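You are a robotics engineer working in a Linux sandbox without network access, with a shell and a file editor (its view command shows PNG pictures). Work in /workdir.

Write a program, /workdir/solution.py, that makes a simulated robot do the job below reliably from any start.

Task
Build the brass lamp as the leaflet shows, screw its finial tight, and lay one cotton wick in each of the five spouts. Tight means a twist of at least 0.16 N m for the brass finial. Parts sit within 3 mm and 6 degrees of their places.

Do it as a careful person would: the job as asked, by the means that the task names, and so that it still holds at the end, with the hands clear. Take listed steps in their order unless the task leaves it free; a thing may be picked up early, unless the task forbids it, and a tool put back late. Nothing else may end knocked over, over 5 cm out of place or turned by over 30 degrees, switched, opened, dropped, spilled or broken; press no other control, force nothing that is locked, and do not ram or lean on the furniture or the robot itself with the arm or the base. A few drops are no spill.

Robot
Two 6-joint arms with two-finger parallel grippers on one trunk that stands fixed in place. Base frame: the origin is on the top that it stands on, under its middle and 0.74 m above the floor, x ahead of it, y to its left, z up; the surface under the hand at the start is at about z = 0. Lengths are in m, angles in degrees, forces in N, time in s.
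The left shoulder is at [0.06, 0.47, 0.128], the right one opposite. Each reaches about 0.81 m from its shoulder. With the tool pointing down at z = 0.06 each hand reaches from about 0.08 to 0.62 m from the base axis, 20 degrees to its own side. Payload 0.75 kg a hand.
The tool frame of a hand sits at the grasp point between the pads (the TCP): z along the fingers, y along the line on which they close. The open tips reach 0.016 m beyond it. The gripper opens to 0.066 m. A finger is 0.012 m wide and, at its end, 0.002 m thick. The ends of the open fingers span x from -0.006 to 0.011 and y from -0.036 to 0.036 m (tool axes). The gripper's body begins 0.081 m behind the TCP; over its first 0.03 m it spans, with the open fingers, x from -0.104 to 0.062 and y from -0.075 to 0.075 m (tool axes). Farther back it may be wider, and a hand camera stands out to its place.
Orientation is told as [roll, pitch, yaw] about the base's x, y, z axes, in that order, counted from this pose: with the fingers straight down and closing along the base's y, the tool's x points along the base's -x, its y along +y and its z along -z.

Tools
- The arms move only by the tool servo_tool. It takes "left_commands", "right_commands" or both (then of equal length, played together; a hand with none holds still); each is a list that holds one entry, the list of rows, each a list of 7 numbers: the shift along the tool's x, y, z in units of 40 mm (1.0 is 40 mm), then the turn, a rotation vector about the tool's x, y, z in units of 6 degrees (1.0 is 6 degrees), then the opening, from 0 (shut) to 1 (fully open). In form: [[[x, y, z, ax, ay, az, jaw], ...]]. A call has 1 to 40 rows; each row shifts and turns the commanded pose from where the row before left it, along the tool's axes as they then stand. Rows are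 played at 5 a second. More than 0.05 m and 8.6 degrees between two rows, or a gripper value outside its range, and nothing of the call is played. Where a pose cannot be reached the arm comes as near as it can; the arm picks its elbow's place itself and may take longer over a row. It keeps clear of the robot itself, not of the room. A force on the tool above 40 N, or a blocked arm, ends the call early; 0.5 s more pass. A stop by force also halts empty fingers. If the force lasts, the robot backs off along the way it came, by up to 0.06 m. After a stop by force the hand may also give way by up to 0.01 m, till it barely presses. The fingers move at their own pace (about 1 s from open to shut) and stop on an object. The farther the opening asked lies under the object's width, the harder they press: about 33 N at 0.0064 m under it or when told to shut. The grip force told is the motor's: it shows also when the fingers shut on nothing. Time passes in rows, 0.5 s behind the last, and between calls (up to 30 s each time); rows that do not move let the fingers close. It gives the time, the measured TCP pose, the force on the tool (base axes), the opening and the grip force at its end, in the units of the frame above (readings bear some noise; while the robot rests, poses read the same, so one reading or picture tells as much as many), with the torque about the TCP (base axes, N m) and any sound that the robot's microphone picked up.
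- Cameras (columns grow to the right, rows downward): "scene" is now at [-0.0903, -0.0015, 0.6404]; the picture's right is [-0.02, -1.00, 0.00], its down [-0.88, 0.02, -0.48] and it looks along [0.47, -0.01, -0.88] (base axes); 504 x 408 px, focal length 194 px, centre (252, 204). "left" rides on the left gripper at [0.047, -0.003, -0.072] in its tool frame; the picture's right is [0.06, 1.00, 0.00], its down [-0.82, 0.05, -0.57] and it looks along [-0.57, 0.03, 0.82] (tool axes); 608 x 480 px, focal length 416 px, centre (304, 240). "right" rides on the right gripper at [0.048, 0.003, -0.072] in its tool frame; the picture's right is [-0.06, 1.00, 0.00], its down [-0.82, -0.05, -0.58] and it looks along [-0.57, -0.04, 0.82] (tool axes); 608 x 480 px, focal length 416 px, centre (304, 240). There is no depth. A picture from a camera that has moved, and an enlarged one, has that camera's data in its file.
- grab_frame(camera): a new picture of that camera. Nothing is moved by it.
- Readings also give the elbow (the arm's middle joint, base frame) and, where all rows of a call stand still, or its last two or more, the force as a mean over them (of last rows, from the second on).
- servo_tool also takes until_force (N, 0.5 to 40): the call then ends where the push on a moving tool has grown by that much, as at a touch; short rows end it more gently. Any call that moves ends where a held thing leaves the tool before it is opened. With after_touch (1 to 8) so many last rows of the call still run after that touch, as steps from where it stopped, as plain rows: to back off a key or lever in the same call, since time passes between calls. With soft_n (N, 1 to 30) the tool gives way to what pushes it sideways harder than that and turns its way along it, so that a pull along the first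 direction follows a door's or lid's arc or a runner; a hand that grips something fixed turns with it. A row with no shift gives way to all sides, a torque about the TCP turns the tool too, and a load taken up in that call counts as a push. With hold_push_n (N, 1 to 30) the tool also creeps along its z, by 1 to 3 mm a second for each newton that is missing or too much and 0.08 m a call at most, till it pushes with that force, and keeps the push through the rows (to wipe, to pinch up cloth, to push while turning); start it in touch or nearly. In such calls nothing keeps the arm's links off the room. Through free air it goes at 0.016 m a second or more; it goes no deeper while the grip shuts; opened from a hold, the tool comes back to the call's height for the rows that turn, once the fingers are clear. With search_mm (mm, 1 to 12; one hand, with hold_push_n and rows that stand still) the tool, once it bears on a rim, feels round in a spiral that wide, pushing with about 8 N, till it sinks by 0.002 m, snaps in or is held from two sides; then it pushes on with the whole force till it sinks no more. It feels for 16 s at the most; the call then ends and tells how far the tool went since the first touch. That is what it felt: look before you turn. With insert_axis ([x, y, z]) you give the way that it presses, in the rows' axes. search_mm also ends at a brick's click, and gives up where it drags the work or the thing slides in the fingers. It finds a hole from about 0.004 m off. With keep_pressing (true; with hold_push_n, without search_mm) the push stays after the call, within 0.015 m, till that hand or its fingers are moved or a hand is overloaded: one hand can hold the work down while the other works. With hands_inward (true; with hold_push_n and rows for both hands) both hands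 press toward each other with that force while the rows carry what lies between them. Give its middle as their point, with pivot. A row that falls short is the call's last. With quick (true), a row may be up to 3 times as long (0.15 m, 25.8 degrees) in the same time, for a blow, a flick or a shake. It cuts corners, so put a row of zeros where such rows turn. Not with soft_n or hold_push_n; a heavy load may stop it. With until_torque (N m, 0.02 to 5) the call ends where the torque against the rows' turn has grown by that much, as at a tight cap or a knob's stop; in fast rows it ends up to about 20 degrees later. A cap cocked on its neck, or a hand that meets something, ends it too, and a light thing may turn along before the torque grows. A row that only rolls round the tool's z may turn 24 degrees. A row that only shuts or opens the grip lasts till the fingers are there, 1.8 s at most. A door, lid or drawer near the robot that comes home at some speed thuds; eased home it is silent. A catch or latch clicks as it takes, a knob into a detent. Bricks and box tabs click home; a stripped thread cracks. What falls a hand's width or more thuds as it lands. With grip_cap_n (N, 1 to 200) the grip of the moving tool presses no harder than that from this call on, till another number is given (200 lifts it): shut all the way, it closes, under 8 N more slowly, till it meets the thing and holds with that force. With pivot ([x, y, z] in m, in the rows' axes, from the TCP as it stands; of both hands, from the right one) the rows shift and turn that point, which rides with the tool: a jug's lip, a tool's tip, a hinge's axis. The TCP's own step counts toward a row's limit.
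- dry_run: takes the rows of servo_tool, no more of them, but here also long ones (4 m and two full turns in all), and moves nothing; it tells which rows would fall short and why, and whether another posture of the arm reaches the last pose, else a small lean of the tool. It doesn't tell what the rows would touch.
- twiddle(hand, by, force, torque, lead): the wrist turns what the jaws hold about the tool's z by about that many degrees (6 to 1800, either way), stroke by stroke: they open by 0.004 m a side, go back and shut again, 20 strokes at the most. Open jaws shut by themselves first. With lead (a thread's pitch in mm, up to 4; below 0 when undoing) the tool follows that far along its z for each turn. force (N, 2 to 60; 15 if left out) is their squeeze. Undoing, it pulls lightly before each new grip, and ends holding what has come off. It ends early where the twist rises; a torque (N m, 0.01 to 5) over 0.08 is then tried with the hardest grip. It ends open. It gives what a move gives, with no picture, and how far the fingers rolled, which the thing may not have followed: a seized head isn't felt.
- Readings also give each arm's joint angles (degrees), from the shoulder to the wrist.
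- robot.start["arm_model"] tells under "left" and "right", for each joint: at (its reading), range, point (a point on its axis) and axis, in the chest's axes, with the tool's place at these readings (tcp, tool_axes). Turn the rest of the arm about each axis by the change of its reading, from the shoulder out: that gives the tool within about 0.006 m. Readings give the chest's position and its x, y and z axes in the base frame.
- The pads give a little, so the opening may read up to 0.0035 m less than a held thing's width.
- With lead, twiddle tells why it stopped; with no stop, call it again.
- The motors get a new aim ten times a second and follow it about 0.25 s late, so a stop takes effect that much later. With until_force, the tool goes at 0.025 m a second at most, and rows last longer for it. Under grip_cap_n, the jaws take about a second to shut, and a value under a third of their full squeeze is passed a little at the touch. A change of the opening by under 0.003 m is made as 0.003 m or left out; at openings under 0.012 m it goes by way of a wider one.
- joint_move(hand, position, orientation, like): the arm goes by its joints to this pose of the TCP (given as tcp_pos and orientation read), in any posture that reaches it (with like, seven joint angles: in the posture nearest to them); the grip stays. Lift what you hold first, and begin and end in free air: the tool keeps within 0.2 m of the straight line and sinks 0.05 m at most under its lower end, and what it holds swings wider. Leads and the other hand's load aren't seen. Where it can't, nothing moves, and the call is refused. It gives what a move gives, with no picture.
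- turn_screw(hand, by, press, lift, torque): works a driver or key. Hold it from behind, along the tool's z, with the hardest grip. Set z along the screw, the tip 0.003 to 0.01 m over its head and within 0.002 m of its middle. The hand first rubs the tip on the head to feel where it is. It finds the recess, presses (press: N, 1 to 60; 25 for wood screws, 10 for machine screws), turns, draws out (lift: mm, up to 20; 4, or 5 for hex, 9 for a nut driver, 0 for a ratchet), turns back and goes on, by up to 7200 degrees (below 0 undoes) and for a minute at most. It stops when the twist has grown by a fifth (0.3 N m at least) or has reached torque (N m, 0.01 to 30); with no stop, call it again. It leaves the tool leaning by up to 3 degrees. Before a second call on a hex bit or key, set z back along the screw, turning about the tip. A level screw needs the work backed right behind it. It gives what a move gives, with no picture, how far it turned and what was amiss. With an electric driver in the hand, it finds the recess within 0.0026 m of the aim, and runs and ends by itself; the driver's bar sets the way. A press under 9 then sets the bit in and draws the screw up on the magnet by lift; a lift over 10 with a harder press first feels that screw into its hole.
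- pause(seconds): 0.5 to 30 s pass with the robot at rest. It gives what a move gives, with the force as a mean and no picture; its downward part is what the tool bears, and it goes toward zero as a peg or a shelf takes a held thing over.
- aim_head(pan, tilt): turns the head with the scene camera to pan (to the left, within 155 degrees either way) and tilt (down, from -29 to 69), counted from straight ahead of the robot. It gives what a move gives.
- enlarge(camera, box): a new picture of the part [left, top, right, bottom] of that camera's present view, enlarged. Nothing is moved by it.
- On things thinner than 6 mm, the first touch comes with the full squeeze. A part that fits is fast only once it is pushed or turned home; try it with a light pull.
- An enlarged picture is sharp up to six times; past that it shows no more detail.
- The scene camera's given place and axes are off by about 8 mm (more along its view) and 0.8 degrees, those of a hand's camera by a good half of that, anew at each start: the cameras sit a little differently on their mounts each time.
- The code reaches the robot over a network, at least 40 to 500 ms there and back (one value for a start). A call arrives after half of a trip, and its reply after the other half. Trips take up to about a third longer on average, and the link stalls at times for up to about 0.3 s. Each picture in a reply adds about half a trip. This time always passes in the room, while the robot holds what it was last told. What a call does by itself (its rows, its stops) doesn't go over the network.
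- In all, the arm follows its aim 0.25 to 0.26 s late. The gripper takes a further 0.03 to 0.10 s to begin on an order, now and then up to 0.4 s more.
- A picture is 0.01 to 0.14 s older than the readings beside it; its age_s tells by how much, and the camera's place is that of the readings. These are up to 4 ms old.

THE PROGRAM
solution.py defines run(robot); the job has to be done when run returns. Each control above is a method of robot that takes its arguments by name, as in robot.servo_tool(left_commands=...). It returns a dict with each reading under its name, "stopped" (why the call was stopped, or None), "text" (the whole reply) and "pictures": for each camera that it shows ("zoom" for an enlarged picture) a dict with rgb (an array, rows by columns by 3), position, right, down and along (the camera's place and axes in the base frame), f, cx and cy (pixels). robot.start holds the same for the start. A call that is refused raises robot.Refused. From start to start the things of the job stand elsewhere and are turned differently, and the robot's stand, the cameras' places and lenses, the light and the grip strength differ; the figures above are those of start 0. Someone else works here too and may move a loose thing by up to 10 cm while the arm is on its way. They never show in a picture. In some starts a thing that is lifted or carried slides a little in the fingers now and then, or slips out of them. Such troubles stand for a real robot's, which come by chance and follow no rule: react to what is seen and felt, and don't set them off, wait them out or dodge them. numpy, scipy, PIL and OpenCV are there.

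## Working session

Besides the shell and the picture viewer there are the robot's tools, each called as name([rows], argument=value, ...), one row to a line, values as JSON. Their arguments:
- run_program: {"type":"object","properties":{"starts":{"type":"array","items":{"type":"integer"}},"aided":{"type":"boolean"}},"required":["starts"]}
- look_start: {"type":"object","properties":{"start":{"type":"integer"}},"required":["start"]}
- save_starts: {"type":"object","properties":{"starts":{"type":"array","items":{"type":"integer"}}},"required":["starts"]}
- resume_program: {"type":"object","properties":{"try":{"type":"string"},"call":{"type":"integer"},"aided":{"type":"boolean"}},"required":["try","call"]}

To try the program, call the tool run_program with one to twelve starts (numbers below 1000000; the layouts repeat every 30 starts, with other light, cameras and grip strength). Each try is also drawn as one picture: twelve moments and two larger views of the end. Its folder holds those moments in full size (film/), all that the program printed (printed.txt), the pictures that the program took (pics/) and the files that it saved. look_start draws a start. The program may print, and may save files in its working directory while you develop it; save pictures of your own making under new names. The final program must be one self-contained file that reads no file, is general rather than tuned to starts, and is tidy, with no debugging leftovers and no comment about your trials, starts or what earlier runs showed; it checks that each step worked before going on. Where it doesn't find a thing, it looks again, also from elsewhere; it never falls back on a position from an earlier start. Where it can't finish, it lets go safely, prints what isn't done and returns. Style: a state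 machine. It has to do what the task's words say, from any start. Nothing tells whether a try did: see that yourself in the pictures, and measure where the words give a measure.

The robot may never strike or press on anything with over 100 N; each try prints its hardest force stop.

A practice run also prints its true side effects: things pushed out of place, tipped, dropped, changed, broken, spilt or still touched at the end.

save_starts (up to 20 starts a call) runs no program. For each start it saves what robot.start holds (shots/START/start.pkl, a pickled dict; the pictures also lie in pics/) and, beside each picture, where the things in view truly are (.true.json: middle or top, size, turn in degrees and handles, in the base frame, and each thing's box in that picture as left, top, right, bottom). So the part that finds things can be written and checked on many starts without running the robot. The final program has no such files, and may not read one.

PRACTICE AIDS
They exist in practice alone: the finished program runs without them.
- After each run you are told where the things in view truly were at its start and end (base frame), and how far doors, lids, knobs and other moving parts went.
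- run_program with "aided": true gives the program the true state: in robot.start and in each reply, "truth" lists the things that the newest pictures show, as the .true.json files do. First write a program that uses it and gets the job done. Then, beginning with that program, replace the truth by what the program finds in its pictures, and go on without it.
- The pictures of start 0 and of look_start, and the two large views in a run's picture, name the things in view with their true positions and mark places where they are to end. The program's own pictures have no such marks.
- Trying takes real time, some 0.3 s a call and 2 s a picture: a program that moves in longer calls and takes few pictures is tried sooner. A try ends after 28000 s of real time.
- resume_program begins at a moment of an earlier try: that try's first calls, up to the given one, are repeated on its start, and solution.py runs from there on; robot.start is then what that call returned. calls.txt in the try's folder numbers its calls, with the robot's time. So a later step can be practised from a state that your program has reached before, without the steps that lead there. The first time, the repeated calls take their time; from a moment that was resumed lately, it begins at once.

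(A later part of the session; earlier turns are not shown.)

```bash
cd /workdir && cat src/e_world.py src/f_find.py
```

```text
# ---------------------------------------------------------------------------- the room

@dataclass(eq=False)
class Part:
    """A part and its pose: in the room or, while it is held, in the tool's axes."""
    shape: Shape
    pose: Pose
    score: float = 0.0

    @property
    def middle(self):
        return self.pose.at(self.shape.middle)


def balls_in(low, high, radius):
    """Balls (x, y, z, radius) that fill a box; all given in mm."""
    lines = [np.linspace(a + radius, b - radius, 1 + math.ceil((b - a - 2 * radius) / (1.7 * radius + 1)))
             for a, b in zip(low, high)]
    return np.stack(np.meshgrid(*lines, [radius]), -1).reshape(-1, 4) * MM


def moved_balls(pose, balls):
    points = pose.apply(balls[..., :3])
    return np.concatenate([points, np.broadcast_to(balls[..., 3:], points.shape[:-1] + (1,))], -1)


FINGER_BALLS = np.vstack([
    balls_in((back, 0, z - half), (front, 2 * half, z + half), half) for z, back, front, half in (
        (15, -1.5, 7.7, 1), (11, -3, 9, 1.8), (6, -5, 10, 3), (-1, -7, 12, 4.5), (-11, -11, 14, 7),
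        (-24, -16, 18, 9.5), (-40, -24, 22, 13), (-57, -29, 25, 15))])
BODY_BALLS = np.vstack([
    balls_in((-34, -77, -104), (22, 77, -70), 12),
    balls_in((-110, -28, -142), (-54, 28, -89), 14),
    balls_in((24, -23, -106), (66, 23, -68), 14),
    balls_in((-62, -18, -136), (-26, 18, -100), 18)])
WRIST_BALLS = balls_in((-38, -38, -235), (38, 38, -95), 38)


def hand_balls(width):
    finger = FINGER_BALLS + [0, width / 2, 0, 0]
    return np.vstack([finger, finger * [1, -1, 1, 1], BODY_BALLS, WRIST_BALLS])


def link_balls(arm, q):
    """Balls along the upper arm and the forearm."""
    elbow, wrist, _, _ = arm.linkage.chain(q + arm.calibration.offsets)
    shoulder = arm.linkage.shoulder
    points = np.stack([a + share * (b - a) for a, b in ((shoulder, elbow), (elbow, wrist))
                       for share in (0.17, 0.33, 0.5, 0.67, 0.83, 1)][2:], -2)
    balls = np.concatenate([points, np.full(points.shape[:-1] + (1,), 0.04)], -1)
    return moved_balls(arm.calibration.base, balls)


def arm_balls(arm, q, width=FULL_OPENING, held=None):
    """The links, the hand and what it holds, as balls in the room."""
    hand = hand_balls(width)
    if held:
        hand = np.vstack([hand, moved_balls(held.pose, held.shape.balls())])
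    return np.concatenate([link_balls(arm, q), moved_balls(arm.calibration.tool(q), hand)], -2)


def ball_gap(these, those):
    """The least gap between two sets of balls, or between stacks of such sets."""
    those = np.swapaxes(those, -1, -2)
    squares = (np.sum(these[..., :3] ** 2, -1, keepdims=True) - 2 * these[..., :3] @ those[..., :3, :]
               + np.sum(those[..., :3, :] ** 2, -2, keepdims=True))
    return (np.sqrt(np.maximum(squares, 0)) - these[..., 3:] - those[..., 3:, :]).min((-1, -2))


def own_gap(arm, q):
    """The gap between the hand's body and the arm that carries it."""
    return ball_gap(link_balls(arm, q)[..., :-1, :], moved_balls(arm.calibration.tool(q), BODY_BALLS))


def hidden_by(balls, eye, points):
    """Which points lie behind any of the balls, seen from the eye."""
    rays, centres = points - eye, balls[:, :3] - eye
    depth = unit(rays) @ centres.T
    aside = np.sum(centres ** 2, -1) - depth ** 2
    return np.any((aside < balls[:, 3] ** 2) & (depth > 0.02) & (depth < norm(rays)[:, None]), 1)


class World:
    """What is known of the room: the board, the loose parts and the lamp as far as built."""
    POST = np.array([[0, 0, -0.05], [0, 0, 0.05], [-0.08, 0, 0.65]])

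    def __init__(self, board):
        self.board = board
        self.loose, self.built = [], []
        self.foot = self.rails = None

    def on_board(self, points):
        return (points - self.board.p) @ self.board.R

    def rod(self, height):
        return flat(self.foot.pose.p) + height * UP

    def in_work_area(self, points):
        x, y = np.moveaxis(self.on_board(points)[..., :2], -1, 0)
        return (x > -0.3) & (x < BOARD_HALF[0] + 0.035) & (np.abs(y) < BOARD_HALF[1] + 0.1)

    def ground_distance(self, points):
        local = self.on_board(points)
        board = box_distance(local, UP * (BOARD_TOP - 0.05), np.append(BOARD_HALF, 0.05))
        if self.rails is not None:
            board = np.minimum(board, box_distance(local, *self.rails))
        return np.minimum(local[..., 2], board)

    def furniture_distance(self, points):
        """From the camera post, the arms' bases, the leaflet and what stands behind the board."""
        local = self.on_board(points)
        behind = local[..., 0] - BOARD_HALF[0] - 8 * MM
        leaflet = np.maximum.reduce([0.94 * (0.364 * local[..., 2] - behind), local[..., 2] - 0.27,
                                     np.abs(local[..., 1]) - 0.33])
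        mirrored = np.abs(points) * Y + points * (X + UP)
        return np.minimum.reduce([
            leaflet, np.maximum(-behind + 0.01, local[..., 2] - 0.12),
            rod_distance(points, *self.POST[:2]) - 0.052, rod_distance(points, *self.POST[1:]) - 0.04,
            box_distance(mirrored, np.array([0, 0.47, 0]), np.array([0.135, 0.075, 0.02])),
            box_distance(mirrored, np.array([0.06, 0.47, 0.08]), np.array([0.05, 0.05, 0.08]))])

    def ground_gap(self, balls):
        return (self.ground_distance(balls[..., :3]) - balls[..., 3]).min(-1)

    def things_gap(self, balls, skip=()):
        """The least gap to the furniture, the rod and the parts, up to 0.05 m."""
        points = balls[..., :3]
        distance = np.minimum(self.furniture_distance(points), 0.1)
        if self.foot:
            rod = rod_distance(points, self.rod(0.03), self.rod(ROD_TOP - ROD_RADIUS)) - ROD_RADIUS
            distance = np.minimum(distance, rod)
        for part in [self.foot] + self.built + self.loose:
            if part and part not in skip:
                size = max(part.shape.radius, part.shape.height / 2)
                near = np.sum((points - part.middle) ** 2, -1) < (size + 0.06) ** 2
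                local = (points[near] - part.pose.p) @ part.pose.R
                distance[near] = np.minimum(distance[near], part.shape.distance(local))
        return np.minimum((distance - balls[..., 3]).min(-1), 0.05)

    def rested(self, shape, pose, way=-UP):
        """The pose shifted along a downward direction until the part touches the ground."""
        points = shape.rings().reshape(-1, 3)
        for _ in range(6):
            gap = self.ground_distance(pose.apply(points)).min()
            pose = pose.shifted(way * gap / max(-way[2], 0.3))
        return pose

    def nearest_edge(self, shape, pose):
        """The direction of a board edge that the part may be leaning on, or None."""
        beyond = np.abs(self.on_board(pose.apply(shape.rings().reshape(-1, 3)))[:, :2]) - BOARD_HALF
        if beyond.max(1).min() > 6 * MM or beyond.max() < -2 * MM:
            return None
        return self.board.R[:, 1 - np.argmax(beyond.max(0))]


# ---------------------------------------------------------------------------- finding things

def fit_part(shape, picture, pose, prior, search, screen=None):
    """Fits a part within a search distance; screen holds balls that may hide some of it."""
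    def outline(picture, pose):
        for points, normals, judge in shape.outline(picture, pose):
            seen = slice(None) if screen is None else ~hidden_by(screen, picture.pose.p, points)
            yield points[seen], normals[seen], judge

    scale = picture.scale(pose.p)
    widest, finest = max(search * scale, 4), max(0.5 * MM * scale, 3)
    reaches = np.geomspace(widest, finest, 2 + int(math.log2(1 + widest / finest)))
    return fit_outline(outline, [picture], pose, prior, [*reaches, finest])


def bore_shows(shape, picture, pose):
    """How plainly a dark bore shows where the pose has one (0 to 1)."""
    for points, _, judge in shape.face_edges(pose.inverse().at(picture.pose.p)):
        if judge is hole_edge:
            rim = pose.apply(points)
            inner, outer = (picture.sample(picture.project(rim.mean(0) + size * (rim - rim.mean(0))))
                            for size in (0.5, 1.6))
            return hole_edge(inner, outer).mean()
    return 0.0


def fit_resting(shape, picture, pose, world, search):
    """The best fit of a part that lies on the board, on the table or across an edge."""
    way = unit(pose.at(shape.middle) - picture.pose.p)
    starts, edge = [(pose, 0.3 * DEG)], world.nearest_edge(shape, world.rested(shape, pose, way))
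    if edge is not None:
        middle = Pose(pose.at(shape.middle), np.eye(3))
        starts += [(middle @ Pose(np.zeros(3), turn(edge, lean * DEG)) @ middle.inverse() @ pose, 6 * DEG)
                   for lean in (0, -20, 20)]
    fits = []
    for pose, lean in starts:
        prior = spread(np.array([search, search, 0.7 * MM]), np.array([lean, lean, 15 * DEG]))
        for width in (search, search / 3):
            fit = fit_part(shape, picture, world.rested(shape, pose, way), prior, width)
            pose = fit.pose
        fits.append(Part(shape, pose, fit.support + 0.15 * bore_shows(shape, picture, pose)
                         - 0.07 * (lean > 1 * DEG)))
        if fits[0].score > 0.95:
            break
    return max(fits, key=lambda part: part.score)


def brass_blobs(picture, world, known):
    """The brass areas of the work area, less the known parts: (corner, mask, spot) of each."""
    mask = is_brass(picture.rgb) > 0.5
    for part in known:
        mask &= part.shape.paint(picture, part.pose, np.zeros(mask.shape, np.uint8)) == 0
    mask[rows, columns] = world.in_work_area(picture.on_level(np.column_stack([columns, rows]), 0.02))
    labels, _ = ndimage.label(ndimage.binary_opening(ndimage.binary_fill_holes(mask), iterations=2))
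    for label, box in enumerate(ndimage.find_objects(labels), 1):
        corner, blob = np.array([box[1].start, box[0].start]), labels[box] == label
        yield corner, blob, picture.on_level(corner + np.argwhere(blob).mean(0)[::-1], 0.025)


def match_silhouettes(picture, corner, blob, spot, shapes):
    """The shapes and resting poses whose silhouettes best match a brass area."""
    scale = picture.scale(spot)
    zoom, border, area = min(1.0, 700 / scale), int(0.012 * scale), blob.sum() / scale ** 2
    padded = cv2.resize(np.pad(blob, border).astype(np.float32), None, fx=zoom, fy=zoom,
                        interpolation=cv2.INTER_AREA)
    matches = []
    for shape in shapes:
        half = int(1.35 * math.hypot(shape.radius, shape.height / 2) * scale * zoom) + 4
        for axes in shape.resting_axes() if area > shape.radius * shape.height else ():
            pose = Pose(spot - axes @ shape.middle, axes)
            inside = shape.paint(picture, pose, np.zeros((2 * half + 1,) * 2, np.uint8), zoom,
                                 picture.project(spot) - half / zoom)
            around = cv2.dilate(inside, np.ones((5, 5), np.uint8)) - inside
            kernel = inside / inside.sum() - 0.6 * around / max(around.sum(), 1)
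            response = cv2.filter2D(padded, -1, kernel, borderType=cv2.BORDER_CONSTANT)
            _, score, _, place = cv2.minMaxLoc(response)
            middle = picture.on_level((np.array(place) + 0.5) / zoom - 0.5 + corner - border, 0.025)
            matches.append(Part(shape, pose.shifted(middle - spot), score + 0.04 * (axes[2, 2] > 0.99)))
    kept = []
    for match in sorted(matches, key=lambda match: -match.score):
        if match.score > max(0.55, kept[0].score - 0.15 if kept else 0) and len(kept) < 6 and all(
                other.shape is not match.shape or angle_between(match.pose.axis, other.pose.axis) > 0.7
                for other in kept):
            kept.append(match)
    return kept


def recognise(pictures, shapes, world, known=()):
    """Finds at most one part of each shape among the brass things in these pictures."""
    found = []
    for least in (0.8, 0.68, 0.58):
        missing = [shape for shape in shapes if all(part.shape is not shape for part in found)]
        candidates, spots = [], []
        for picture in pictures if missing else ():
            for corner, blob, spot in brass_blobs(picture, world, [*known, *found]):
                whole = corner.min() > 1 and np.all(corner + blob.shape[::-1] < picture.size - 1)
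                if any(norm(spot - other) < 0.01 for other in spots) or (least > 0.7 and not whole):
                    continue
                spots += [spot] * bool(whole)
                for match in match_silhouettes(picture, corner, blob, spot, missing):
                    part = fit_resting(match.shape, picture, match.pose, world, 4 * MM)
                    part.score = 0.6 * part.score + 0.4 * match.score
                    candidates.append((part, picture))
        for part, picture in sorted(candidates, key=lambda entry: -entry[0].score):
            taken, own = np.zeros((2, *picture.rgb.shape[:2]), np.uint8)
            for other in found:
                other.shape.paint(picture, other.pose, taken)
            part.shape.paint(picture, part.pose, own)
            if (part.score > least and (own & taken).sum() < 0.4 * own.sum()
                    and all(other.shape is not part.shape for other in found)):
                found.append(part)
    return found


def is_cotton(rgb):
    return (rgb[..., 1] > 70) & (redness(rgb) < 0.2) & (yellowness(rgb) < 0.3)


def find_wicks(picture, world):
    """The wicks that lie on the board."""
    mask = is_cotton(picture.rgb) & ~ndimage.binary_dilation(
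        ndimage.binary_opening(is_brass(picture.rgb) > 0.5, iterations=2), iterations=2)
    local = world.on_board(picture.on_level(np.column_stack([columns, rows]), BOARD_TOP))
    mask[rows, columns] = np.all(np.abs(local[:, :2]) < BOARD_HALF - 2 * MM, 1)
    labels, _ = ndimage.label(ndimage.binary_closing(mask, iterations=2))
    for label, box in enumerate(ndimage.find_objects(labels), 1):
        rows, columns = np.nonzero(labels[box] == label)
        if len(rows) < 40:
            continue
        pixels = np.column_stack([columns + box[1].start, rows + box[0].start])
        on_rails = world.rails is None or world.ground_distance(picture.on_level(pixels.mean(0), 0.02)) < MM
        height = (RAIL_TOP if on_rails else BOARD_TOP) + WICK.radius
        points = picture.on_level(pixels, height)
        centre = points.mean(0)
        along = np.linalg.eigh(np.cov(points.T))[1][:, 2]
        ends = np.percentile((points - centre) @ along, [0.5, 99.5])
        width = np.std((points - centre) @ np.cross(UP, along))
        if (abs(np.ptp(ends) - WICK.height) < 0.009 and 1.1 * MM < width < 3 * MM
                and norm(flat(centre - world.foot.pose.p)) > FOOT.radius):
            yield Part(WICK, Pose.along(centre + (ends.mean() - WICK.height / 2) * along, along))


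def rod_offset(picture, foot, heights, search, screen):
    """How far aside the rod stands in a picture: direction, distance and edge strength."""
    aside = unit(np.cross(foot + heights[0] * UP - picture.pose.p, UP))
    step = 0.1 * MM
    offsets = np.arange(-round(search / step) - 40, round(search / step) + 41) * step
    points = foot + np.arange(*heights, 0.25 * MM)[:, None, None] * UP + offsets[:, None] * aside
    points = points[picture.shows(points).all(1)
                    & ~hidden_by(screen, picture.pose.p, points[:, len(offsets) // 2])]
    if len(points) < 16:
        return aside, 0.0, 0.0
    strip = ndimage.uniform_filter1d(np.log(picture.sample(picture.project(points)) + 12), 8, axis=0)
    edges = np.sqrt(np.minimum(norm(strip[:, 4:] - strip[:, :-4]), 0.3)).mean(0) ** 2
    half = round(ROD_RADIUS / step)
    pairs = ndimage.gaussian_filter1d(np.sqrt(edges[2 * half:] * edges[:-2 * half]), 1.5)
    best = np.argmax(pairs)
    return aside, offsets[best + half + 2], pairs[best]
```

```bash
cd /workdir && cat src/g_plan.py
```

```text
# ---------------------------------------------------------------------------- planning

def posture_cost(arm, q):
    """Low for postures in which the arm moves freely and precisely, infinite if forbidden."""
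    _, _, elbow, forearm, wrist, hand = np.moveaxis(np.abs(q) / DEG, -1, 0)
    cost = (2 * ramp(wrist, 35, 11) + ramp(wrist, 112, 124) + 2 * ramp(elbow, 30, 8)
            + 2 * ramp(elbow, 140, 156) + (forearm / 90) ** 2 + ramp(hand, 130, 171))
    return np.where(arm.linkage.allows(q, 4 * DEG), cost, np.inf)


def rate(world, arm, stages, width=FULL_OPENING, skip=(), others=None, room=1 * MM):
    """The cost of passing the tool through the stages, each a list of candidate poses.

    It is infinite where a pose is out of reach or leaves less than room to something.
    """
    q = np.stack([arm.joints(stage) for stage in stages], 1)
    cost = posture_cost(arm, q).max(1)
    cost[np.abs(np.diff(q, axis=1)).max((1, 2), initial=0) > 70 * DEG] = np.inf
    for stage in range(len(stages)):
        left = np.nonzero(np.isfinite(cost))[0]
        for some in np.array_split(left, 1 + len(left) // 300) if len(left) else ():
            balls = arm_balls(arm, q[some, stage], width)
            gap = np.minimum(world.things_gap(balls, skip), own_gap(arm, q[some, stage]) + room + 0.008)
            if others is not None:
                gap = np.minimum(gap, ball_gap(balls, others) - 0.012)
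            clear = (gap > room) & (world.ground_gap(balls) > room / 2)
            cost[some] += np.where(clear, 3 * ramp(gap, room + 0.012, room) / len(stages), np.inf)
    return cost


def backed_off(tool, distance=0.05):
    """The pose from which the tool approaches a grasp, and to which it withdraws."""
    return tool.shifted(distance * (0.15 * UP - tool.axis))


def opening_for(width):
    return min(FULL_OPENING, width + 0.018)


@dataclass
class Transfer:
    """How an arm takes a part (grip: the tool in the part's axes) and where it lets it go."""
    cost: float
    arm: Arm
    part: Part
    grip: Pose
    width: float
    goal: Pose


def plan_transfer(world, arms, part, goals, goal_costs, hover, tilts):
    """The cheapest way to bring a part to one of the goals, coming down from the height hover."""
    shape, best = part.shape, None
    grasps = [(grip, width) for grip, width in shape.grasps(np.radians(tilts))
              if np.min(shape.distance(grip.apply(hand_balls(width + 3 * MM)[:, :3]))
                        - hand_balls(width)[:, 3]) > -0.5 * MM]
    grips, width = Pose.stack([grip for grip, _ in grasps]), max(width for _, width in grasps)
    turns = Pose.upright(np.zeros(3), shape.spins())
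    if shape.reversible:
        over = Pose(shape.height * UP, turn(X, math.pi)) @ turns
        turns = Pose(np.vstack([turns.p, over.p]), np.vstack([turns.R, over.R]))
    picks = (part.pose @ turns @ grips[:, None]).flattened()
    askew = (np.maximum(np.abs(picks.R[:, 2, 1]) - abs(grips.R[0, 2, 1]), 0) / 0.3) ** 2
    for arm in arms:
        stages = [picks, backed_off(picks, 0.025), backed_off(picks), picks.shifted(0.04 * UP)]
        pick_costs = askew + rate(world, arm, stages, opening_for(width), [part])
        pick_costs = pick_costs.reshape(len(grasps), -1)
        for index in np.argsort(pick_costs.min(1)):
            cost = pick_costs[index].min()
            if cost >= (best.cost if best else np.inf):
                break
            places = goals @ grips[index]
            above = places.shifted(np.outer(hover - goals.p[:, 2], UP))
            stages = [places, Pose((places.p + above.p) / 2, places.R), above]
            costs = cost + goal_costs + rate(world, arm, stages, width + 0.008, [part])
            costs += (np.maximum(np.abs(places.R[:, 2, 1]) - abs(grips.R[0, 2, 1]), 0) / 0.2) ** 2
            taken = turns[np.argmin(pick_costs[index])]
            costs += 0.25 * np.nan_to_num(norm(arm.joints(places) - arm.joints(part.pose @ taken @ grips[index])))
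            if costs.min() < (best.cost if best else np.inf):
                best = Transfer(costs.min(), arm, part, taken @ grips[index], width,
                                goals[np.argmin(costs)] @ taken.inverse())
    return best


def plan_threading(world, arms, part):
    """To the rod; where the hand can't follow all the way, the part slides the rest."""
    slides = np.array([1, 10, 20, 30, 40, 55])[:, None] * MM
    spins = np.arange(0, 360, 10) * DEG
    goals = Pose.upright(world.rod(SEATS[part.shape] + slides[..., None]), spins).flattened()
    return plan_transfer(world, arms, part, goals, (goals.p[:, 2] - SEATS[part.shape]) / 0.012,
                         ROD_TOP + 0.025, range(-30, 61, 5))


def free_spots(world, part, count=10):
    """Places on the board with plenty of room, the roomiest and most central first."""
    grid = np.stack(np.meshgrid(np.arange(-0.1, 0.091, 0.03), np.arange(-0.24, 0.241, 0.03), BOARD_TOP), -1)
    spots = world.board.apply(grid.reshape(-1, 3))
    size = max(part.shape.radius, part.shape.height / 2) + 0.01
    balls = np.column_stack([spots + 0.015 * UP, np.full(len(spots), size)])[:, None]
    gap = np.minimum(world.things_gap(balls, [part]), box_distance(world.on_board(spots), *world.rails) - size)
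    cost = 2 * ramp(gap, 0.045, 0) + norm(flat(spots - world.foot.pose.p)) / 0.15
    order = [index for index in np.argsort(cost) if gap[index] > 0]
    chosen = []
    for index in order:
        if len(chosen) < count and all(norm(spots[index] - spots[other]) > 0.05 for other in chosen):
            chosen.append(index)
    return spots[chosen], cost[chosen]


def plan_standing(world, arms, part):
    """To a free place on the board, upright."""
    spots, costs = free_spots(world, part)
    goals = Pose.upright(spots[:, None], np.arange(0, 360, 20) * DEG).flattened()
    return plan_transfer(world, arms, part, goals, np.repeat(costs, 18), 0.06, range(-60, 71, 5))


def plan_laying(world, arms, part):
    """To a free place, on its side with its top toward a shoulder, where it is easily stood up."""
    shape, goals, goal_costs = part.shape, [], []
    tilt = shape.rests[np.argmin(np.abs(shape.rests - math.pi / 2))]
    for spot, cost in zip(*free_spots(world, part)):
        toward = min((arm.linkage.shoulder - spot for arm in arms), key=norm)
        for yaw in math.atan2(toward[1], toward[0]) + np.array([-30, 30]) * DEG:
            for spin in (0, math.pi):
                axes = turn(UP, yaw) @ turn(Y, tilt) @ turn(UP, spin)
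                goals.append(world.rested(shape, Pose(spot + 0.03 * UP - axes @ shape.middle, axes)))
                goal_costs.append(cost)
    return plan_transfer(world, arms, part, Pose.stack(goals), np.array(goal_costs), 0.07,
                         range(-170, 181, 10))


def viewpoints(arm, targets, yaws, tilts, distances, dip=0.0):
    """Tool poses whose camera has a target at dip beyond its middle, away from the fingers."""
    mount = arm.calibration.mount
    offsets = mount.p + np.outer(distances, turn(Y, dip) @ mount.axis)
    axes = tool_axes(np.radians(yaws)[:, None], np.radians(tilts)).reshape(-1, 1, 3, 3)
    return Pose(np.reshape(targets, (-1, 1, 1, 3)) - (axes @ offsets[..., None])[..., 0], axes).flattened()


def plan_calibration(world, arm, count=7):
    """Postures that look at the board's corners and edges and differ as much as they can."""
    spots = np.array([[-1, 1, 0], [1, 1, 0], [-1, 0.4, 0], [1, 0.3, 0]]) * [*BOARD_HALF, 0] * [1, arm.side, 1]
    poses = viewpoints(arm, world.board.apply(spots), range(0, 360, 20), (-10, 10, 30, 45), (0.2, 0.3), 8 * DEG)
    cost = rate(world, arm, [poses], room=0.035)
    cost[poses.p[:, 2] < 0.08] = np.inf
    q = arm.joints(poses[cost < min(cost.min() + 2.5, 1e3)])
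    chosen = [arm.q]
    for _ in range(count if len(q) else 0):
        apart = norm((q[:, None] - np.array(chosen)) * [1.5, 1.5, 1, 1, 1, 0.5]).min(1)
        chosen.append(q[np.argmax(apart)])
    tour, chosen = chosen[:1], chosen[1:]
    while chosen:
        tour.append(chosen.pop(np.argmin(norm(np.array(chosen) - tour[-1]))))
    return tour[1:]


def plan_watching(world, arm, target, points, others, screen, unlike):
    """A posture from which the camera sees the points at the rod's tip from the side.

    others are balls to keep clear of, screen those that may hide the points, and unlike is
    a direction of view that this one should cross.
    """
    poses = viewpoints(arm, target, range(0, 360, 10), (46, 56), (0.19, 0.23), 8 * DEG)
    poses = Pose(np.vstack([poses.p, arm.pose.p]), np.vstack([poses.R, arm.pose.R[None]]))
    cost = rate(world, arm, [poses], others=others, room=0.008)
    cameras = poses @ arm.calibration.mount
    cost[-1] = cost[-1] - 1 if angle_between(cameras.axis[-1], target - cameras.p[-1]) < 12 * DEG \
        and norm(target - cameras.p[-1]) < 0.25 and cameras.p[-1, 2] < target[2] + 0.08 else np.inf
    for index in np.nonzero(np.isfinite(cost))[0]:
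        eye = cameras.p[index]
        crossing = norm(np.cross(unit(flat(target - eye)), unit(flat(unlike))))
        cost[index] += 5 * hidden_by(screen, eye, points).mean() + 8 * ramp(crossing, 0.95, 0.4)
    if not np.isfinite(cost.min()):
        raise Setback(f"the {arm.name} hand finds no place to watch the rod from")
    return arm.joints(poses[np.argmin(cost)])


def plan_route(world, arm, goal, others, room):
    """Waypoints that take the arm to the goal's joint angles, or None."""
    def gaps(q):
        balls = arm_balls(arm, q, max(arm.width, arm.jaw), arm.held)
        return np.minimum.reduce([world.things_gap(balls), world.ground_gap(balls),
                                  ball_gap(balls, others) - 0.01, own_gap(arm, q) + room])

    def clear(waypoints):
        path = arm.timed(waypoints, 0.015)
        tool = arm.calibration.tool(path)
        needed = np.minimum.reduce([np.full(len(path), room)] + [
            gap - 2 * MM + 0.12 * norm(tool.p - place) for gap, place in zip(end_gaps, ends.p)])
        return arm.linkage.allows(path, 0).all() and np.all(gaps(path) > needed)

    def eased(pose):
        inward = unit(flat(arm.linkage.shoulder - pose.p))
        shifts = [0.05 * UP, 0.12 * UP, 0.2 * UP + 0.04 * inward, 0.03 * UP - 0.08 * pose.axis,
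                  0.06 * UP + 0.12 * inward]
        return [[]] + [[q] for q in arm.joints(pose.shifted(np.array(shifts))) if arm.linkage.allows(q)]

    ends = arm.calibration.tool(np.array([arm.q, goal]))
    end_gaps = gaps(np.array([arm.q, goal]))
    halfway = (arm.q + goal) / 2
    middles = [[], [halfway - np.radians([0, 15, 10, 0, 0, 0])],
               [np.radians([np.degrees(halfway[0]), -25, 105, 0, 90, np.degrees(halfway[5])])]]
    routes = [a + middle + b + [goal] for a in eased(ends[0]) for b in eased(ends[1]) for middle in middles]
    routes.sort(key=lambda route: np.sum(norm(np.diff([arm.q] + route, axis=0) * [2, 2, 2, 1, 1, 0.5]) + 0.1))
    return next((route for route in routes if clear(route)), None)
```

```bash
cd /workdir && cat src/h_job.py; cat dev/hooks.py dev/build.py dev/load.py dev/t14.py
```

```text
# ---------------------------------------------------------------------------- the robot

class Rig:
    """The two arms and three cameras, and the moves and looks that the steps share."""

    def __init__(self, robot):
        self.robot = robot
        self.arms = {name: Arm(robot, name) for name in ("left", "right")}
        self.lenses = {name: Picture(data) for name, data in robot.start["pictures"].items()}
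        self.head = self.world = None
        self.room = 0.035

    def other(self, arm):
        return self.arms["left" if arm.name == "right" else "right"]

    def look(self, camera, target=None, half=0.0):
        """A new picture; with a target, enlarged to show that far round it."""
        arm = self.arms.get(camera)
        if target is None:
            picture = Picture(self.robot.grab_frame(camera=camera)["pictures"][camera])
        else:
            lens = self.lenses[camera]
            lens.pose = arm.calibration.camera(arm.q) if arm else self.head
            reach = lens.size * np.clip(half * lens.scale(target) / lens.size[1], 1 / 12, 0.5)
            middle = np.clip(lens.project(target), reach, lens.size - reach)
            box = np.rint([*(middle - reach), *(middle + reach)]).astype(int).tolist()
            picture = Picture(self.robot.enlarge(camera=camera, box=box)["pictures"]["zoom"])
        if arm:
            arm.q = arm.linkage.inverse(picture.told @ arm.calibration.told_mount.inverse())
            picture.pose = arm.calibration.camera(arm.q)
        elif self.head:
            picture.pose = self.head
        return picture

    def travel(self, arm, goal, speed=0.04):
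        """Takes the arm to these joint angles, moving the other one away if it is in the way."""
        if not arm.tracked:
            arm.jump(arm.q)
        if np.abs(goal - arm.q).max() < 0.5 * DEG:
            return
        other = self.other(arm)
        for room in (self.room, self.room / 2):
            for make_way in (False, True):
                if make_way and not other.held and not arm.parking:
                    self.park(other)
                others = arm_balls(other, other.q, other.width, other.held)
                route = plan_route(self.world, arm, goal, others, room)
                if route:
                    arm.follow(arm.timed(route, speed), still=1)
                    arm.tracked = np.abs(arm.q - goal).max() < 3 * DEG
                    if not arm.tracked:
                        raise Setback(f"the {arm.name} arm didn't arrive")
                    return
        raise Setback(f"the {arm.name} arm finds no free way")

    def park(self, arm):
        """Puts the hand high up on its own side, out of the head camera's view of the board."""
        arm.parking = True
        try:
            self.travel(arm, np.radians([-10 * arm.side, -20, 100, 0, 80, 0]))
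        finally:
            arm.parking = False

    def find_board(self):
        for tilt in (None, 60, 69, 50):
            if tilt:
                self.robot.aim_head(pan=0, tilt=tilt)
            self.head = None
            picture = self.look("scene")
            board = find_board(picture)
            if board:
                board = self.world.board if self.world and self.world.foot else board
                fit = sight_board(picture, board, (0.01, 1 * DEG), (12, 6, 3, 2))
                log("board", board.p, fit.support)  # dev
                if fit.support > 0.4:
                    self.head = corrected_camera(picture, fit)
                    return board
        raise Setback("the work board isn't in sight")

    def calibrate(self, arm):
        """Finds where the hand and its camera truly are, from the fingers and the board's edges."""
        calibration, views = arm.calibration, []
        calibration.sightings, calibration.finger_sightings = [], []

        def sight(q, picture, sure):
            picture.pose = calibration.camera(q)
            fit = sight_board(picture, self.world.board, *(
                ((0.004, 1 * DEG), (15, 6, 3)) if sure else ((0.012, 3 * DEG), (60, 25, 8, 4, 3))))
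            if fit.support * fit.count > 15:
                calibration.add_board(q, picture, fit)

        for goal in plan_calibration(self.world, arm):
            try:
                self.travel(arm, goal)
            except Setback as setback:
                log("calibration view skipped", setback)  # dev
                continue
            picture = self.look(arm.name)
            picture.pose = calibration.mount
            eye = Pose(picture.pose.p, np.eye(3))
            fit = fit_outline(lambda picture, pose: finger_outline(picture, pose @ eye.inverse(), arm.width),
                              [picture], eye, spread(0.006, 0.8 * DEG), (40, 20, 8, 4, 3), trust=4)
            if fit.support > 0.4:
                calibration.add_fingers(picture, fit)
                calibration.solve()
            views.append((arm.q, picture))
            sight(*views[-1], len(calibration.sightings) > 3)
            calibration.solve()
            log("cal", len(views), fit.support, np.degrees(calibration.offsets))  # dev
        for _ in range(2):
            calibration.sightings = []
            for view in views:
                sight(*view, True)
            misfits = calibration.solve()
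        log("calibrated", arm.name, misfits, np.degrees(calibration.offsets), calibration.values[6:9] / MM, np.degrees(calibration.values[9:12]), calibration.values[12:15] / MM)  # dev
        if np.sum(misfits < 6) < 5 or not calibration.finger_sightings:
            raise Setback(f"the {arm.name} arm's views of the board don't agree")
        arm.calibrated = True

    def hand_screen(self, *arms):
        """The hands as balls that may hide things from a camera, less the camera's own housing."""
        return np.vstack([moved_balls(arm.pose, hand_balls(arm.width)) for arm in arms])


# ---------------------------------------------------------------------------- the job

class Job(Rig):
    """The state machine. Each state does one step, checks it and returns the next state."""
    PATIENCE = 7

    def __init__(self, robot):
        super().__init__(robot)
        self.plan, self.setbacks = None, 0

    def run(self):
        state = self.orient
        while state:
            log("STATE", state.__name__)  # dev
            try:
                state = state()
            except (Setback, self.robot.Refused) as setback:
                print("Setback:", setback)
                self.setbacks += 1
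                state = self.recover if self.setbacks < self.PATIENCE else None

    def orient(self):
        """Finds the board and takes the hands out of the head camera's view."""
        self.world = World(self.find_board())
        for arm in self.arms.values():
            inward = unit(flat(arm.linkage.shoulder - arm.pose.p))
            arm.jump(arm.joints(arm.pose.shifted(0.025 * UP + 0.04 * inward)))
            self.park(arm)
        self.world = World(self.find_board())
        return self.survey

    def survey(self):
        """Finds the foot and all loose parts from the head."""
        world = self.world
        for arm in self.arms.values():
            self.park(arm)
        pictures = [self.look("scene", world.board.at([-0.03, y, BOARD_TOP]), 0.17) for y in (0, 0.18, -0.18)]
        wanted = [shape for shape in SEATS if all(part.shape is not shape for part in world.built)]
        large = recognise(pictures, [FOOT] + [DISH] * (DISH in wanted), world, world.built)
        world.foot = next((part for part in large if part.shape is FOOT), world.foot)
        if not world.foot:
            raise Setback("the lamp's foot isn't in sight")
        small = [shape for shape in wanted if shape is not DISH]
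        world.loose = ([part for part in large if part.shape is DISH]
                       + recognise(pictures, small, world, large + world.built))
        for picture in pictures:
            for wick in find_wicks(picture, world):
                if all(norm(wick.middle - part.middle) > 0.008 for part in world.loose):
                    world.loose.append(wick)
        wicks = world.on_board(np.array([part.middle for part in world.loose if part.shape is WICK]))
        if world.rails is None and len(wicks):
            middle = np.median(wicks, 0) * [1, 1, 0]
            world.rails = middle, np.array([0.02, 0.09, RAIL_TOP])
        for part in [world.foot] + world.loose:  # dev
            log("  ", part.shape.name, part.middle / MM, angle_between(part.pose.axis, UP) / DEG, part.score)  # dev
        return self.calibrate_arms

    def calibrate_arms(self):
        for arm in self.arms.values():
            if not arm.calibrated:
                self.calibrate(arm)
                self.park(arm)
        self.room = 0.02
        return self.choose

    def choose(self):
        """Plans the leaflet's next step."""
        world, arms = self.world, list(self.arms.values())
        shape = (STACK + [FINIAL])[len(world.built)]
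        if shape is FINIAL:  # dev
            return None  # dev
        part = next((part for part in world.loose if part.shape is shape), None)
        if not part:
            raise Setback(f"the {shape.name} isn't in sight")
        for planner, placing in ((plan_threading, self.thread), (plan_standing, self.set_down),
                                 (plan_laying, self.set_down)):
            self.plan, self.placing = planner(world, arms, part), placing
            if self.plan:
                log("plan", shape.name, planner.__name__, self.plan.arm.name, self.plan.cost, "tilt", angle_between(self.plan.grip.axis, -UP) / DEG, "goal z", self.plan.goal.p[2] - SEATS[shape], np.degrees(self.plan.arm.joints(part.pose @ self.plan.grip)), np.degrees(self.plan.arm.joints(self.plan.goal @ self.plan.grip)))  # dev
                return self.pick
        raise Setback(f"neither hand can take the {shape.name}")

    def pick(self):
        """Has a last look at the part from close by, grips it and lifts it."""
        plan, world = self.plan, self.world
        arm, part, shape = plan.arm, plan.part, plan.part.shape
        arm.jaw = FULL_OPENING
        self.travel(arm, arm.joints(backed_off(part.pose @ plan.grip)))
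        picture = self.look(arm.name, part.middle, max(shape.radius, shape.height / 2) + 0.015)
        seen = fit_resting(shape, picture, part.pose, world, 5 * MM)
        log("close look", seen.score, seen.pose.minus(part.pose)[:3] / MM, seen.pose.minus(part.pose)[3:] / DEG)  # dev
        if seen.score < 0.5:
            raise Setback(f"the {shape.name} is no longer where it was")
        part.pose = seen.pose
        grasp = part.pose @ plan.grip
        arm.jaw = opening_for(plan.width)
        arm.glide(backed_off(grasp, 0.012), still=1)
        arm.settle(grasp, 1 * MM)
        log("at grasp", (arm.pose.at(FINGERTIP) - grasp.at(FINGERTIP)) / MM)  # dev
        arm.set_jaw(0.0, grip_cap_n=200)
        log("closed", arm.width / MM, plan.width / MM, arm.reply[arm.name + "_grip_force"])  # dev
        world.loose.remove(part)
        arm.held = Part(shape, arm.pose.inverse() @ part.pose)
        self.check_grip(arm)
        arm.glide(arm.pose.shifted(0.04 * UP), 0.012)
        self.check_grip(arm)
        picture = self.look(arm.name, (arm.pose @ arm.held.pose).at(shape.middle), shape.radius + 0.015)
        fit = fit_part(shape, picture, arm.pose @ arm.held.pose, spread(2 * MM, 4 * DEG), 3 * MM,
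                       self.hand_screen(arm))
        twist = fit.pose.minus(arm.pose @ arm.held.pose)  # dev
        log("in hand", fit.support, fit.count, twist[:3] @ arm.pose.R / MM, twist[3:] @ arm.pose.R / DEG, arm.width / MM)  # dev
        if fit.support > 0.4:
            arm.held.pose = arm.pose.inverse() @ fit.pose
        return self.placing

    def check_grip(self, arm):
        if not 0.8 * self.plan.width - 2.5 * MM < arm.width < self.plan.width + 5 * MM:
            raise Setback(f"the {arm.held.shape.name} isn't in the fingers as it should be")

    def hovering(self, arm, gap):
        """The tool's pose that has the held part upright, that far above the rod's tip."""
        now = arm.pose @ arm.held.pose
        return Pose(self.world.rod(ROD_TOP + gap), swing(now.axis, UP) @ now.R) @ arm.held.pose.inverse()

    def take_watch(self, arm, tools, unlike):
        """Moves the other hand to where it sees the held part and the rod's tip."""
        watcher, held = self.other(arm), arm.held
        balls = [arm_balls(arm, arm.joints(tool), FULL_OPENING, held) for tool in tools]
        points = (tools[0] @ held.pose).apply(held.shape.rings(12).reshape(-1, 3))
        goal = plan_watching(self.world, watcher, self.world.rod(ROD_TOP + 0.01), points, np.vstack(balls),
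                             moved_balls(tools[0], hand_balls(arm.width)), unlike)
        watcher.jaw = FULL_OPENING
        self.travel(watcher, goal)

    def sight_held(self, arm, watcher):
        """One camera's view of the held part over the rod, or None.

        Gives the direction across the view, the part's offset from the rod and its lean
        that way, and its fitted pose.
        """
        world, shape = self.world, arm.held.shape
        pose = arm.pose @ arm.held.pose
        lowest = max(ROD_TOP - 0.035, SEATS[shape] + 1 * MM)
        highest = pose.p[2] + shape.height
        picture = self.look(watcher.name, world.rod((lowest + highest) / 2),
                            max((highest - lowest) / 2, shape.radius * 0.9) + 0.008)
        pose, screen = arm.pose @ arm.held.pose, self.hand_screen(*{arm, watcher})
        fit = fit_part(shape, picture, pose, spread(2 * MM, 4 * DEG), 4 * MM, screen)
        eye = fit.pose.inverse().at(picture.pose.p)
        covered = shape.radius * max(eye[2] - ROD_TOP + fit.pose.p[2], 0) / norm(eye[:2])
        aside, offset, strength = rod_offset(
            picture, world.rod(0), (lowest, min(ROD_TOP - 2 * MM, fit.pose.p[2] - covered - MM)), 4 * MM, screen)
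        miss = (fit.pose.p - world.rod(0)) @ aside - offset
        log("  sight", watcher.name, "sup %.2f n %d" % (fit.support, fit.count), "rod %.2f %.3f" % (offset / MM, strength), "miss %.2f lean %.1f" % (miss / MM, fit.pose.axis @ aside / DEG), "moved", (fit.pose.p - pose.p) / MM, aside)  # dev
        keep(picture=picture, shape=shape.name, pose=pose, fit=fit.pose, rod=world.rod(0), screen=screen, kind="sight")  # dev
        if fit.support < 0.3 or fit.count < 20 or strength < 0.02:
            return None
        return aside[:2], miss, fit.pose.axis @ aside, fit.pose

    def measure_held(self, arm, tools):
        """Finds the held part's true offset from the rod from two crossing views."""
        watcher = self.other(arm)
        views = [view for view in [self.sight_held(arm, watcher)] if view]
        if arm.held.shape is not DISH:
            views += [view for view in [self.sight_held(arm, arm)] if view]
        for _ in range(3):
            if len(views) > 1 and np.linalg.svd([view[0] for view in views])[1][1] > 0.5:
                break
            self.take_watch(arm, [arm.pose] + tools, watcher.calibration.camera(watcher.q).axis)
            views += [view for view in [self.sight_held(arm, watcher)] if view]
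        else:
            raise Setback(f"the {arm.held.shape.name} and the rod aren't seen well enough")
        asides, misses, leans, poses = zip(*views)
        miss, lean = np.linalg.lstsq(np.array(asides), np.transpose([misses, leans]), rcond=None)[0].T
        axis = np.append(lean, math.sqrt(max(1 - lean @ lean, 0.1)))
        pose = Pose(self.world.rod(poses[0].p[2]) + np.append(miss, 0), swing(poses[0].axis, axis) @ poses[0].R)
        log("measured", miss / MM, lean / DEG, "gap", (pose.p[2] - ROD_TOP) / MM, "change", (pose.p - (arm.pose @ arm.held.pose).p) / MM)  # dev
        arm.held.pose = arm.pose.inverse() @ pose
        return norm(miss), norm(lean)

    def thread(self):
        """Brings the held part over the rod, aligns it by sight and lowers it to its seat."""
        plan, world, arm = self.plan, self.world, self.plan.arm
        shape = arm.held.shape
        low = plan.goal @ plan.grip
        high = low.shifted((ROD_TOP + 0.025 - plan.goal.p[2]) * UP)
        self.travel(arm, arm.joints(high), 0.03)
        self.check_grip(arm)
        self.take_watch(arm, [high, low, backed_off(low)], (high @ arm.calibration.mount).axis)
        for gap in (12, 6, 4, 4, 4):
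            arm.settle(self.hovering(arm, gap * MM), (1.5 if gap > 6 else 0.5) * MM, arm.held.pose.p)
            miss, lean = self.measure_held(arm, [low, backed_off(low)])
            if gap <= 6 and miss < 0.8 * MM and lean < 2 * DEG:
                break
        inside = self.hovering(arm, -8 * MM)
        arm.glide(inside, 0.002, still=2, learning=False)
        log("inside", (arm.pose.at(arm.held.pose.p) - inside.at(arm.held.pose.p)) / MM, arm.reply[arm.name + "_contact_force"])  # dev
        view = self.sight_held(arm, self.other(arm))
        if (arm.pose @ arm.held.pose).p[2] > ROD_TOP - 4 * MM:
            raise Setback(f"the {shape.name} didn't go over the rod")
        depth = ROD_TOP - plan.goal.p[2]
        for share in np.linspace(0, 1, 2 + int(depth / 0.04))[1:]:
            goal = inside.shifted((8 * MM - share * (depth - 6 * MM)) * UP)
            arm.glide(goal, 0.007)
            log("  down", (arm.pose.at(arm.held.pose.p) - goal.at(arm.held.pose.p)) / MM, arm.reply[arm.name + "_contact_force"])  # dev
        arm.glide(inside.shifted((8 * MM - depth) * UP), 0.004, still=1)
        log("  release at", ((arm.pose @ arm.held.pose).p - world.rod(SEATS[shape])) / MM)  # dev
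        yaw_axes = (arm.pose @ arm.held.pose).R
        self.let_go(arm)
        part = Part(shape, Pose(world.rod(SEATS[shape]), swing(yaw_axes[:, 2], UP) @ yaw_axes))
        world.built.append(part)
        picture = self.look(arm.name, part.middle, shape.radius + 0.02)
        fit = fit_part(shape, picture, part.pose, spread(np.array([1, 1, 3]) * MM, 1 * DEG), 4 * MM, self.hand_screen(arm))
        log("seated", fit.support, (fit.pose.p - part.pose.p) / MM)  # dev
        self.setbacks = 0
        return self.choose

    def let_go(self, arm):
        arm.set_jaw(opening_for(self.plan.width), 2)
        arm.held = None
        arm.glide(backed_off(arm.pose), 0.015)

    def set_down(self):
        plan, world, arm = self.plan, self.world, self.plan.arm
        shape = arm.held.shape
        goal = plan.goal @ plan.grip @ (plan.grip.inverse() @ arm.held.pose.inverse())
        goal = (plan.goal @ plan.grip) @ arm.held.pose
        goal = Pose(plan.goal.p, swing(goal.axis, plan.goal.axis) @ goal.R)
        tool = goal @ arm.held.pose.inverse()
        self.travel(arm, arm.joints(tool.shifted(0.045 * UP)), 0.03)
        self.check_grip(arm)
        arm.glide(tool.shifted(0.008 * UP), still=1)
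        arm.glide(tool.shifted(-1 * MM * UP), 0.003, still=1, learning=False)
        self.let_go(arm)
        world.loose.append(Part(shape, goal))
        return self.choose

    def recover(self):
        return None


def run(robot):
    Job(robot).run()


import pickle, time, traceback
KEPT, CLOCK = [], [None]
np.set_printoptions(precision=2, suppress=True, linewidth=220)
def log(*args):
    print("[%3d %5.0f]" % (CLOCK[0].calls, CLOCK[0].time) if CLOCK[0] else "", *[("%.2f" % a if isinstance(a, float) else a) for a in args])
def _plain(v):
    if isinstance(v, Pose): return ("Pose", v.p, v.R)
    if isinstance(v, Picture): return ("Picture", v.call, v.pose.p, v.pose.R)
    return v
def keep(**entry):
    KEPT.append({k: _plain(v) for k, v in entry.items()} | {"call": CLOCK[0].calls if CLOCK[0] else 0})
_init = Picture.__init__
def _picture(self, data):
    _init(self, data); self.call = CLOCK[0].calls if CLOCK[0] else 0
Picture.__init__ = _picture
class Recorder:
    def __init__(self, robot):
        self.robot, self.start, self.Refused, self.calls, self.time, self.record = robot, robot.start, robot.Refused, 0, 0, []
    def __getattr__(self, name):
        def call(**args):
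            self.calls += 1
            try: reply = getattr(self.robot, name)(**args)
            except self.Refused as e:
                self.record.append((name, args, "refused: " + str(e))); raise
            self.time = reply.get("time", self.time)
            slim = dict(reply); slim["pictures"] = {c: {k: v for k, v in p.items() if k != "rgb"} for c, p in reply.get("pictures", {}).items()}
            self.record.append((name, args, slim))
            if "sound" in reply.get("text", "") or reply.get("stopped"): log("   TEXT", name, [l for l in reply["text"].split("\n") if "sound" in l or "stopped" in l])
            return reply
        return call
def run(robot):
    CLOCK[0] = rec = Recorder(robot)
    job = None
    try:
        job = main(rec)
    except Exception:
        traceback.print_exc(); print(traceback.format_exc())
    finally:
        pickle.dump(dict(start=robot.start, record=rec.record, kept=KEPT, state=STATE_OF(JOB[0])), open("rec.pkl", "wb"))
JOB = [None]
def main(robot):
    JOB[0] = Job(robot); JOB[0].run()
def STATE_OF(job):
    w = job.world; P = lambda part: part and (part.shape.name, part.pose.p, part.pose.R)
    return dict(cal={n: a.calibration.values for n, a in job.arms.items()}, mount={n: (a.calibration.told_mount.p, a.calibration.told_mount.R) for n, a in job.arms.items()},
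                head=job.head and (job.head.p, job.head.R), board=w and (w.board.p, w.board.R), rails=w and w.rails,
                foot=w and P(w.foot), loose=w and [P(p) for p in w.loose], built=w and [P(p) for p in w.built])
import glob,sys
s=''.join(open(f).read() for f in sorted(glob.glob('/workdir/src/*.py')))
if 'final' in sys.argv:
    s=''.join(l for l in s.splitlines(True) if not l.rstrip().endswith('# dev'))
else:
    s+=open('/workdir/dev/hooks.py').read()
    for extra in sys.argv[1:]: s+='\n'+open(extra).read()
compile(s,'solution.py','exec'); open('/workdir/solution.py','w').write(s); print(len(s.splitlines()),'lines')
import pickle,sys,glob,os,time,json
_s=''.join(open(f).read() for f in sorted(glob.glob('/workdir/src/*.py')))+open('/workdir/dev/hooks.py').read()
open('/tmp/all_%d.py'%os.getuid(),'w').write(_s); exec(compile(_s,'/tmp/all_%d.py'%os.getuid(),'exec'))
class Rb:
    class Refused(Exception): pass
def start(n):
    rb=Rb(); rb.start=pickle.load(open(f'/workdir/shots/{n}/start.pkl','rb')); return rb
def truth(n):
    return json.load(open(glob.glob(f'/workdir/shots/{n}/pics/*scene*.true.json')[0]))
SHAPES={s.name:s for s in STACK+[FOOT,FINIAL,WICK]}
exec(open('/workdir/dev/load.py').read())
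def true_world(n):
    T=truth(n)['things']; b=[t for t in T if 'board' in t['name']]; f=[t for t in T if 'foot' in t['name']][0]['centre']
    W=World(Pose.upright([*(b[0]['centre'][:2] if b else (f[0]-.025,f[1])),0.])); W.rails=(np.array([-0.085,-0.175,0]),np.array([0.02,0.09,0.02]))
    W.foot=Part(FOOT,Pose.upright([f[0],f[1],0.012]))
    for t in T:
        s=[s for s in SEATS if s.name in t['name']]
        if s:
            s=s[0]; tilt=t['tilt']*DEG; yaw=t['yaw']*DEG-math.pi/2
            if s is LARGE_COLLAR and tilt>0.1: yaw=math.pi
            R=turn(UP,yaw)@turn(Y,tilt); W.loose.append(Part(s,W.rested(s,Pose(np.array(t['centre'])-R@s.middle,R))))
    for k in range(5): W.loose.append(Part(WICK,Pose.along(W.board.at([-0.085-0.026,-0.105-0.035*k,0.0232]),X)))
    return W
if __name__=='__main__':
  for n in map(int,sys.argv[1:]):
    W=true_world(n); rb=start(n); arms=[Arm(rb,h) for h in('left','right')]; print('start',n,W.foot.pose.p)
    t0=time.time(); print('  cal',[len(plan_calibration(W,a)) for a in arms],time.time()-t0)
    for s in STACK+[FINIAL]:
        part=[p for p in W.loose if p.shape is s]
        if part:
          part=part[0]; t0=time.time()
          for pl in (plan_threading,plan_standing,plan_laying)[s is FINIAL:]:
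            P=pl(W,arms,part)
            if P: break
          if P: print('  %-13s %-14s %-5s cost %.1f tilt %3.0f slide %3.0f'%(s.name,pl.__name__,P.arm.name,P.cost,angle_between(P.grip.axis,-UP)/DEG,(P.goal.p[2]-SEATS[s])/MM),np.round(np.degrees(P.arm.joints(part.pose@P.grip))),np.round(np.degrees(P.arm.joints(P.goal@P.grip))),'%.1fs'%(time.time()-t0))
          else: print('  ',s.name,'NONE')
          W.loose.remove(part)
        W.built.append(Part(s,Pose.upright(W.rod(SEATS[s]))))
```

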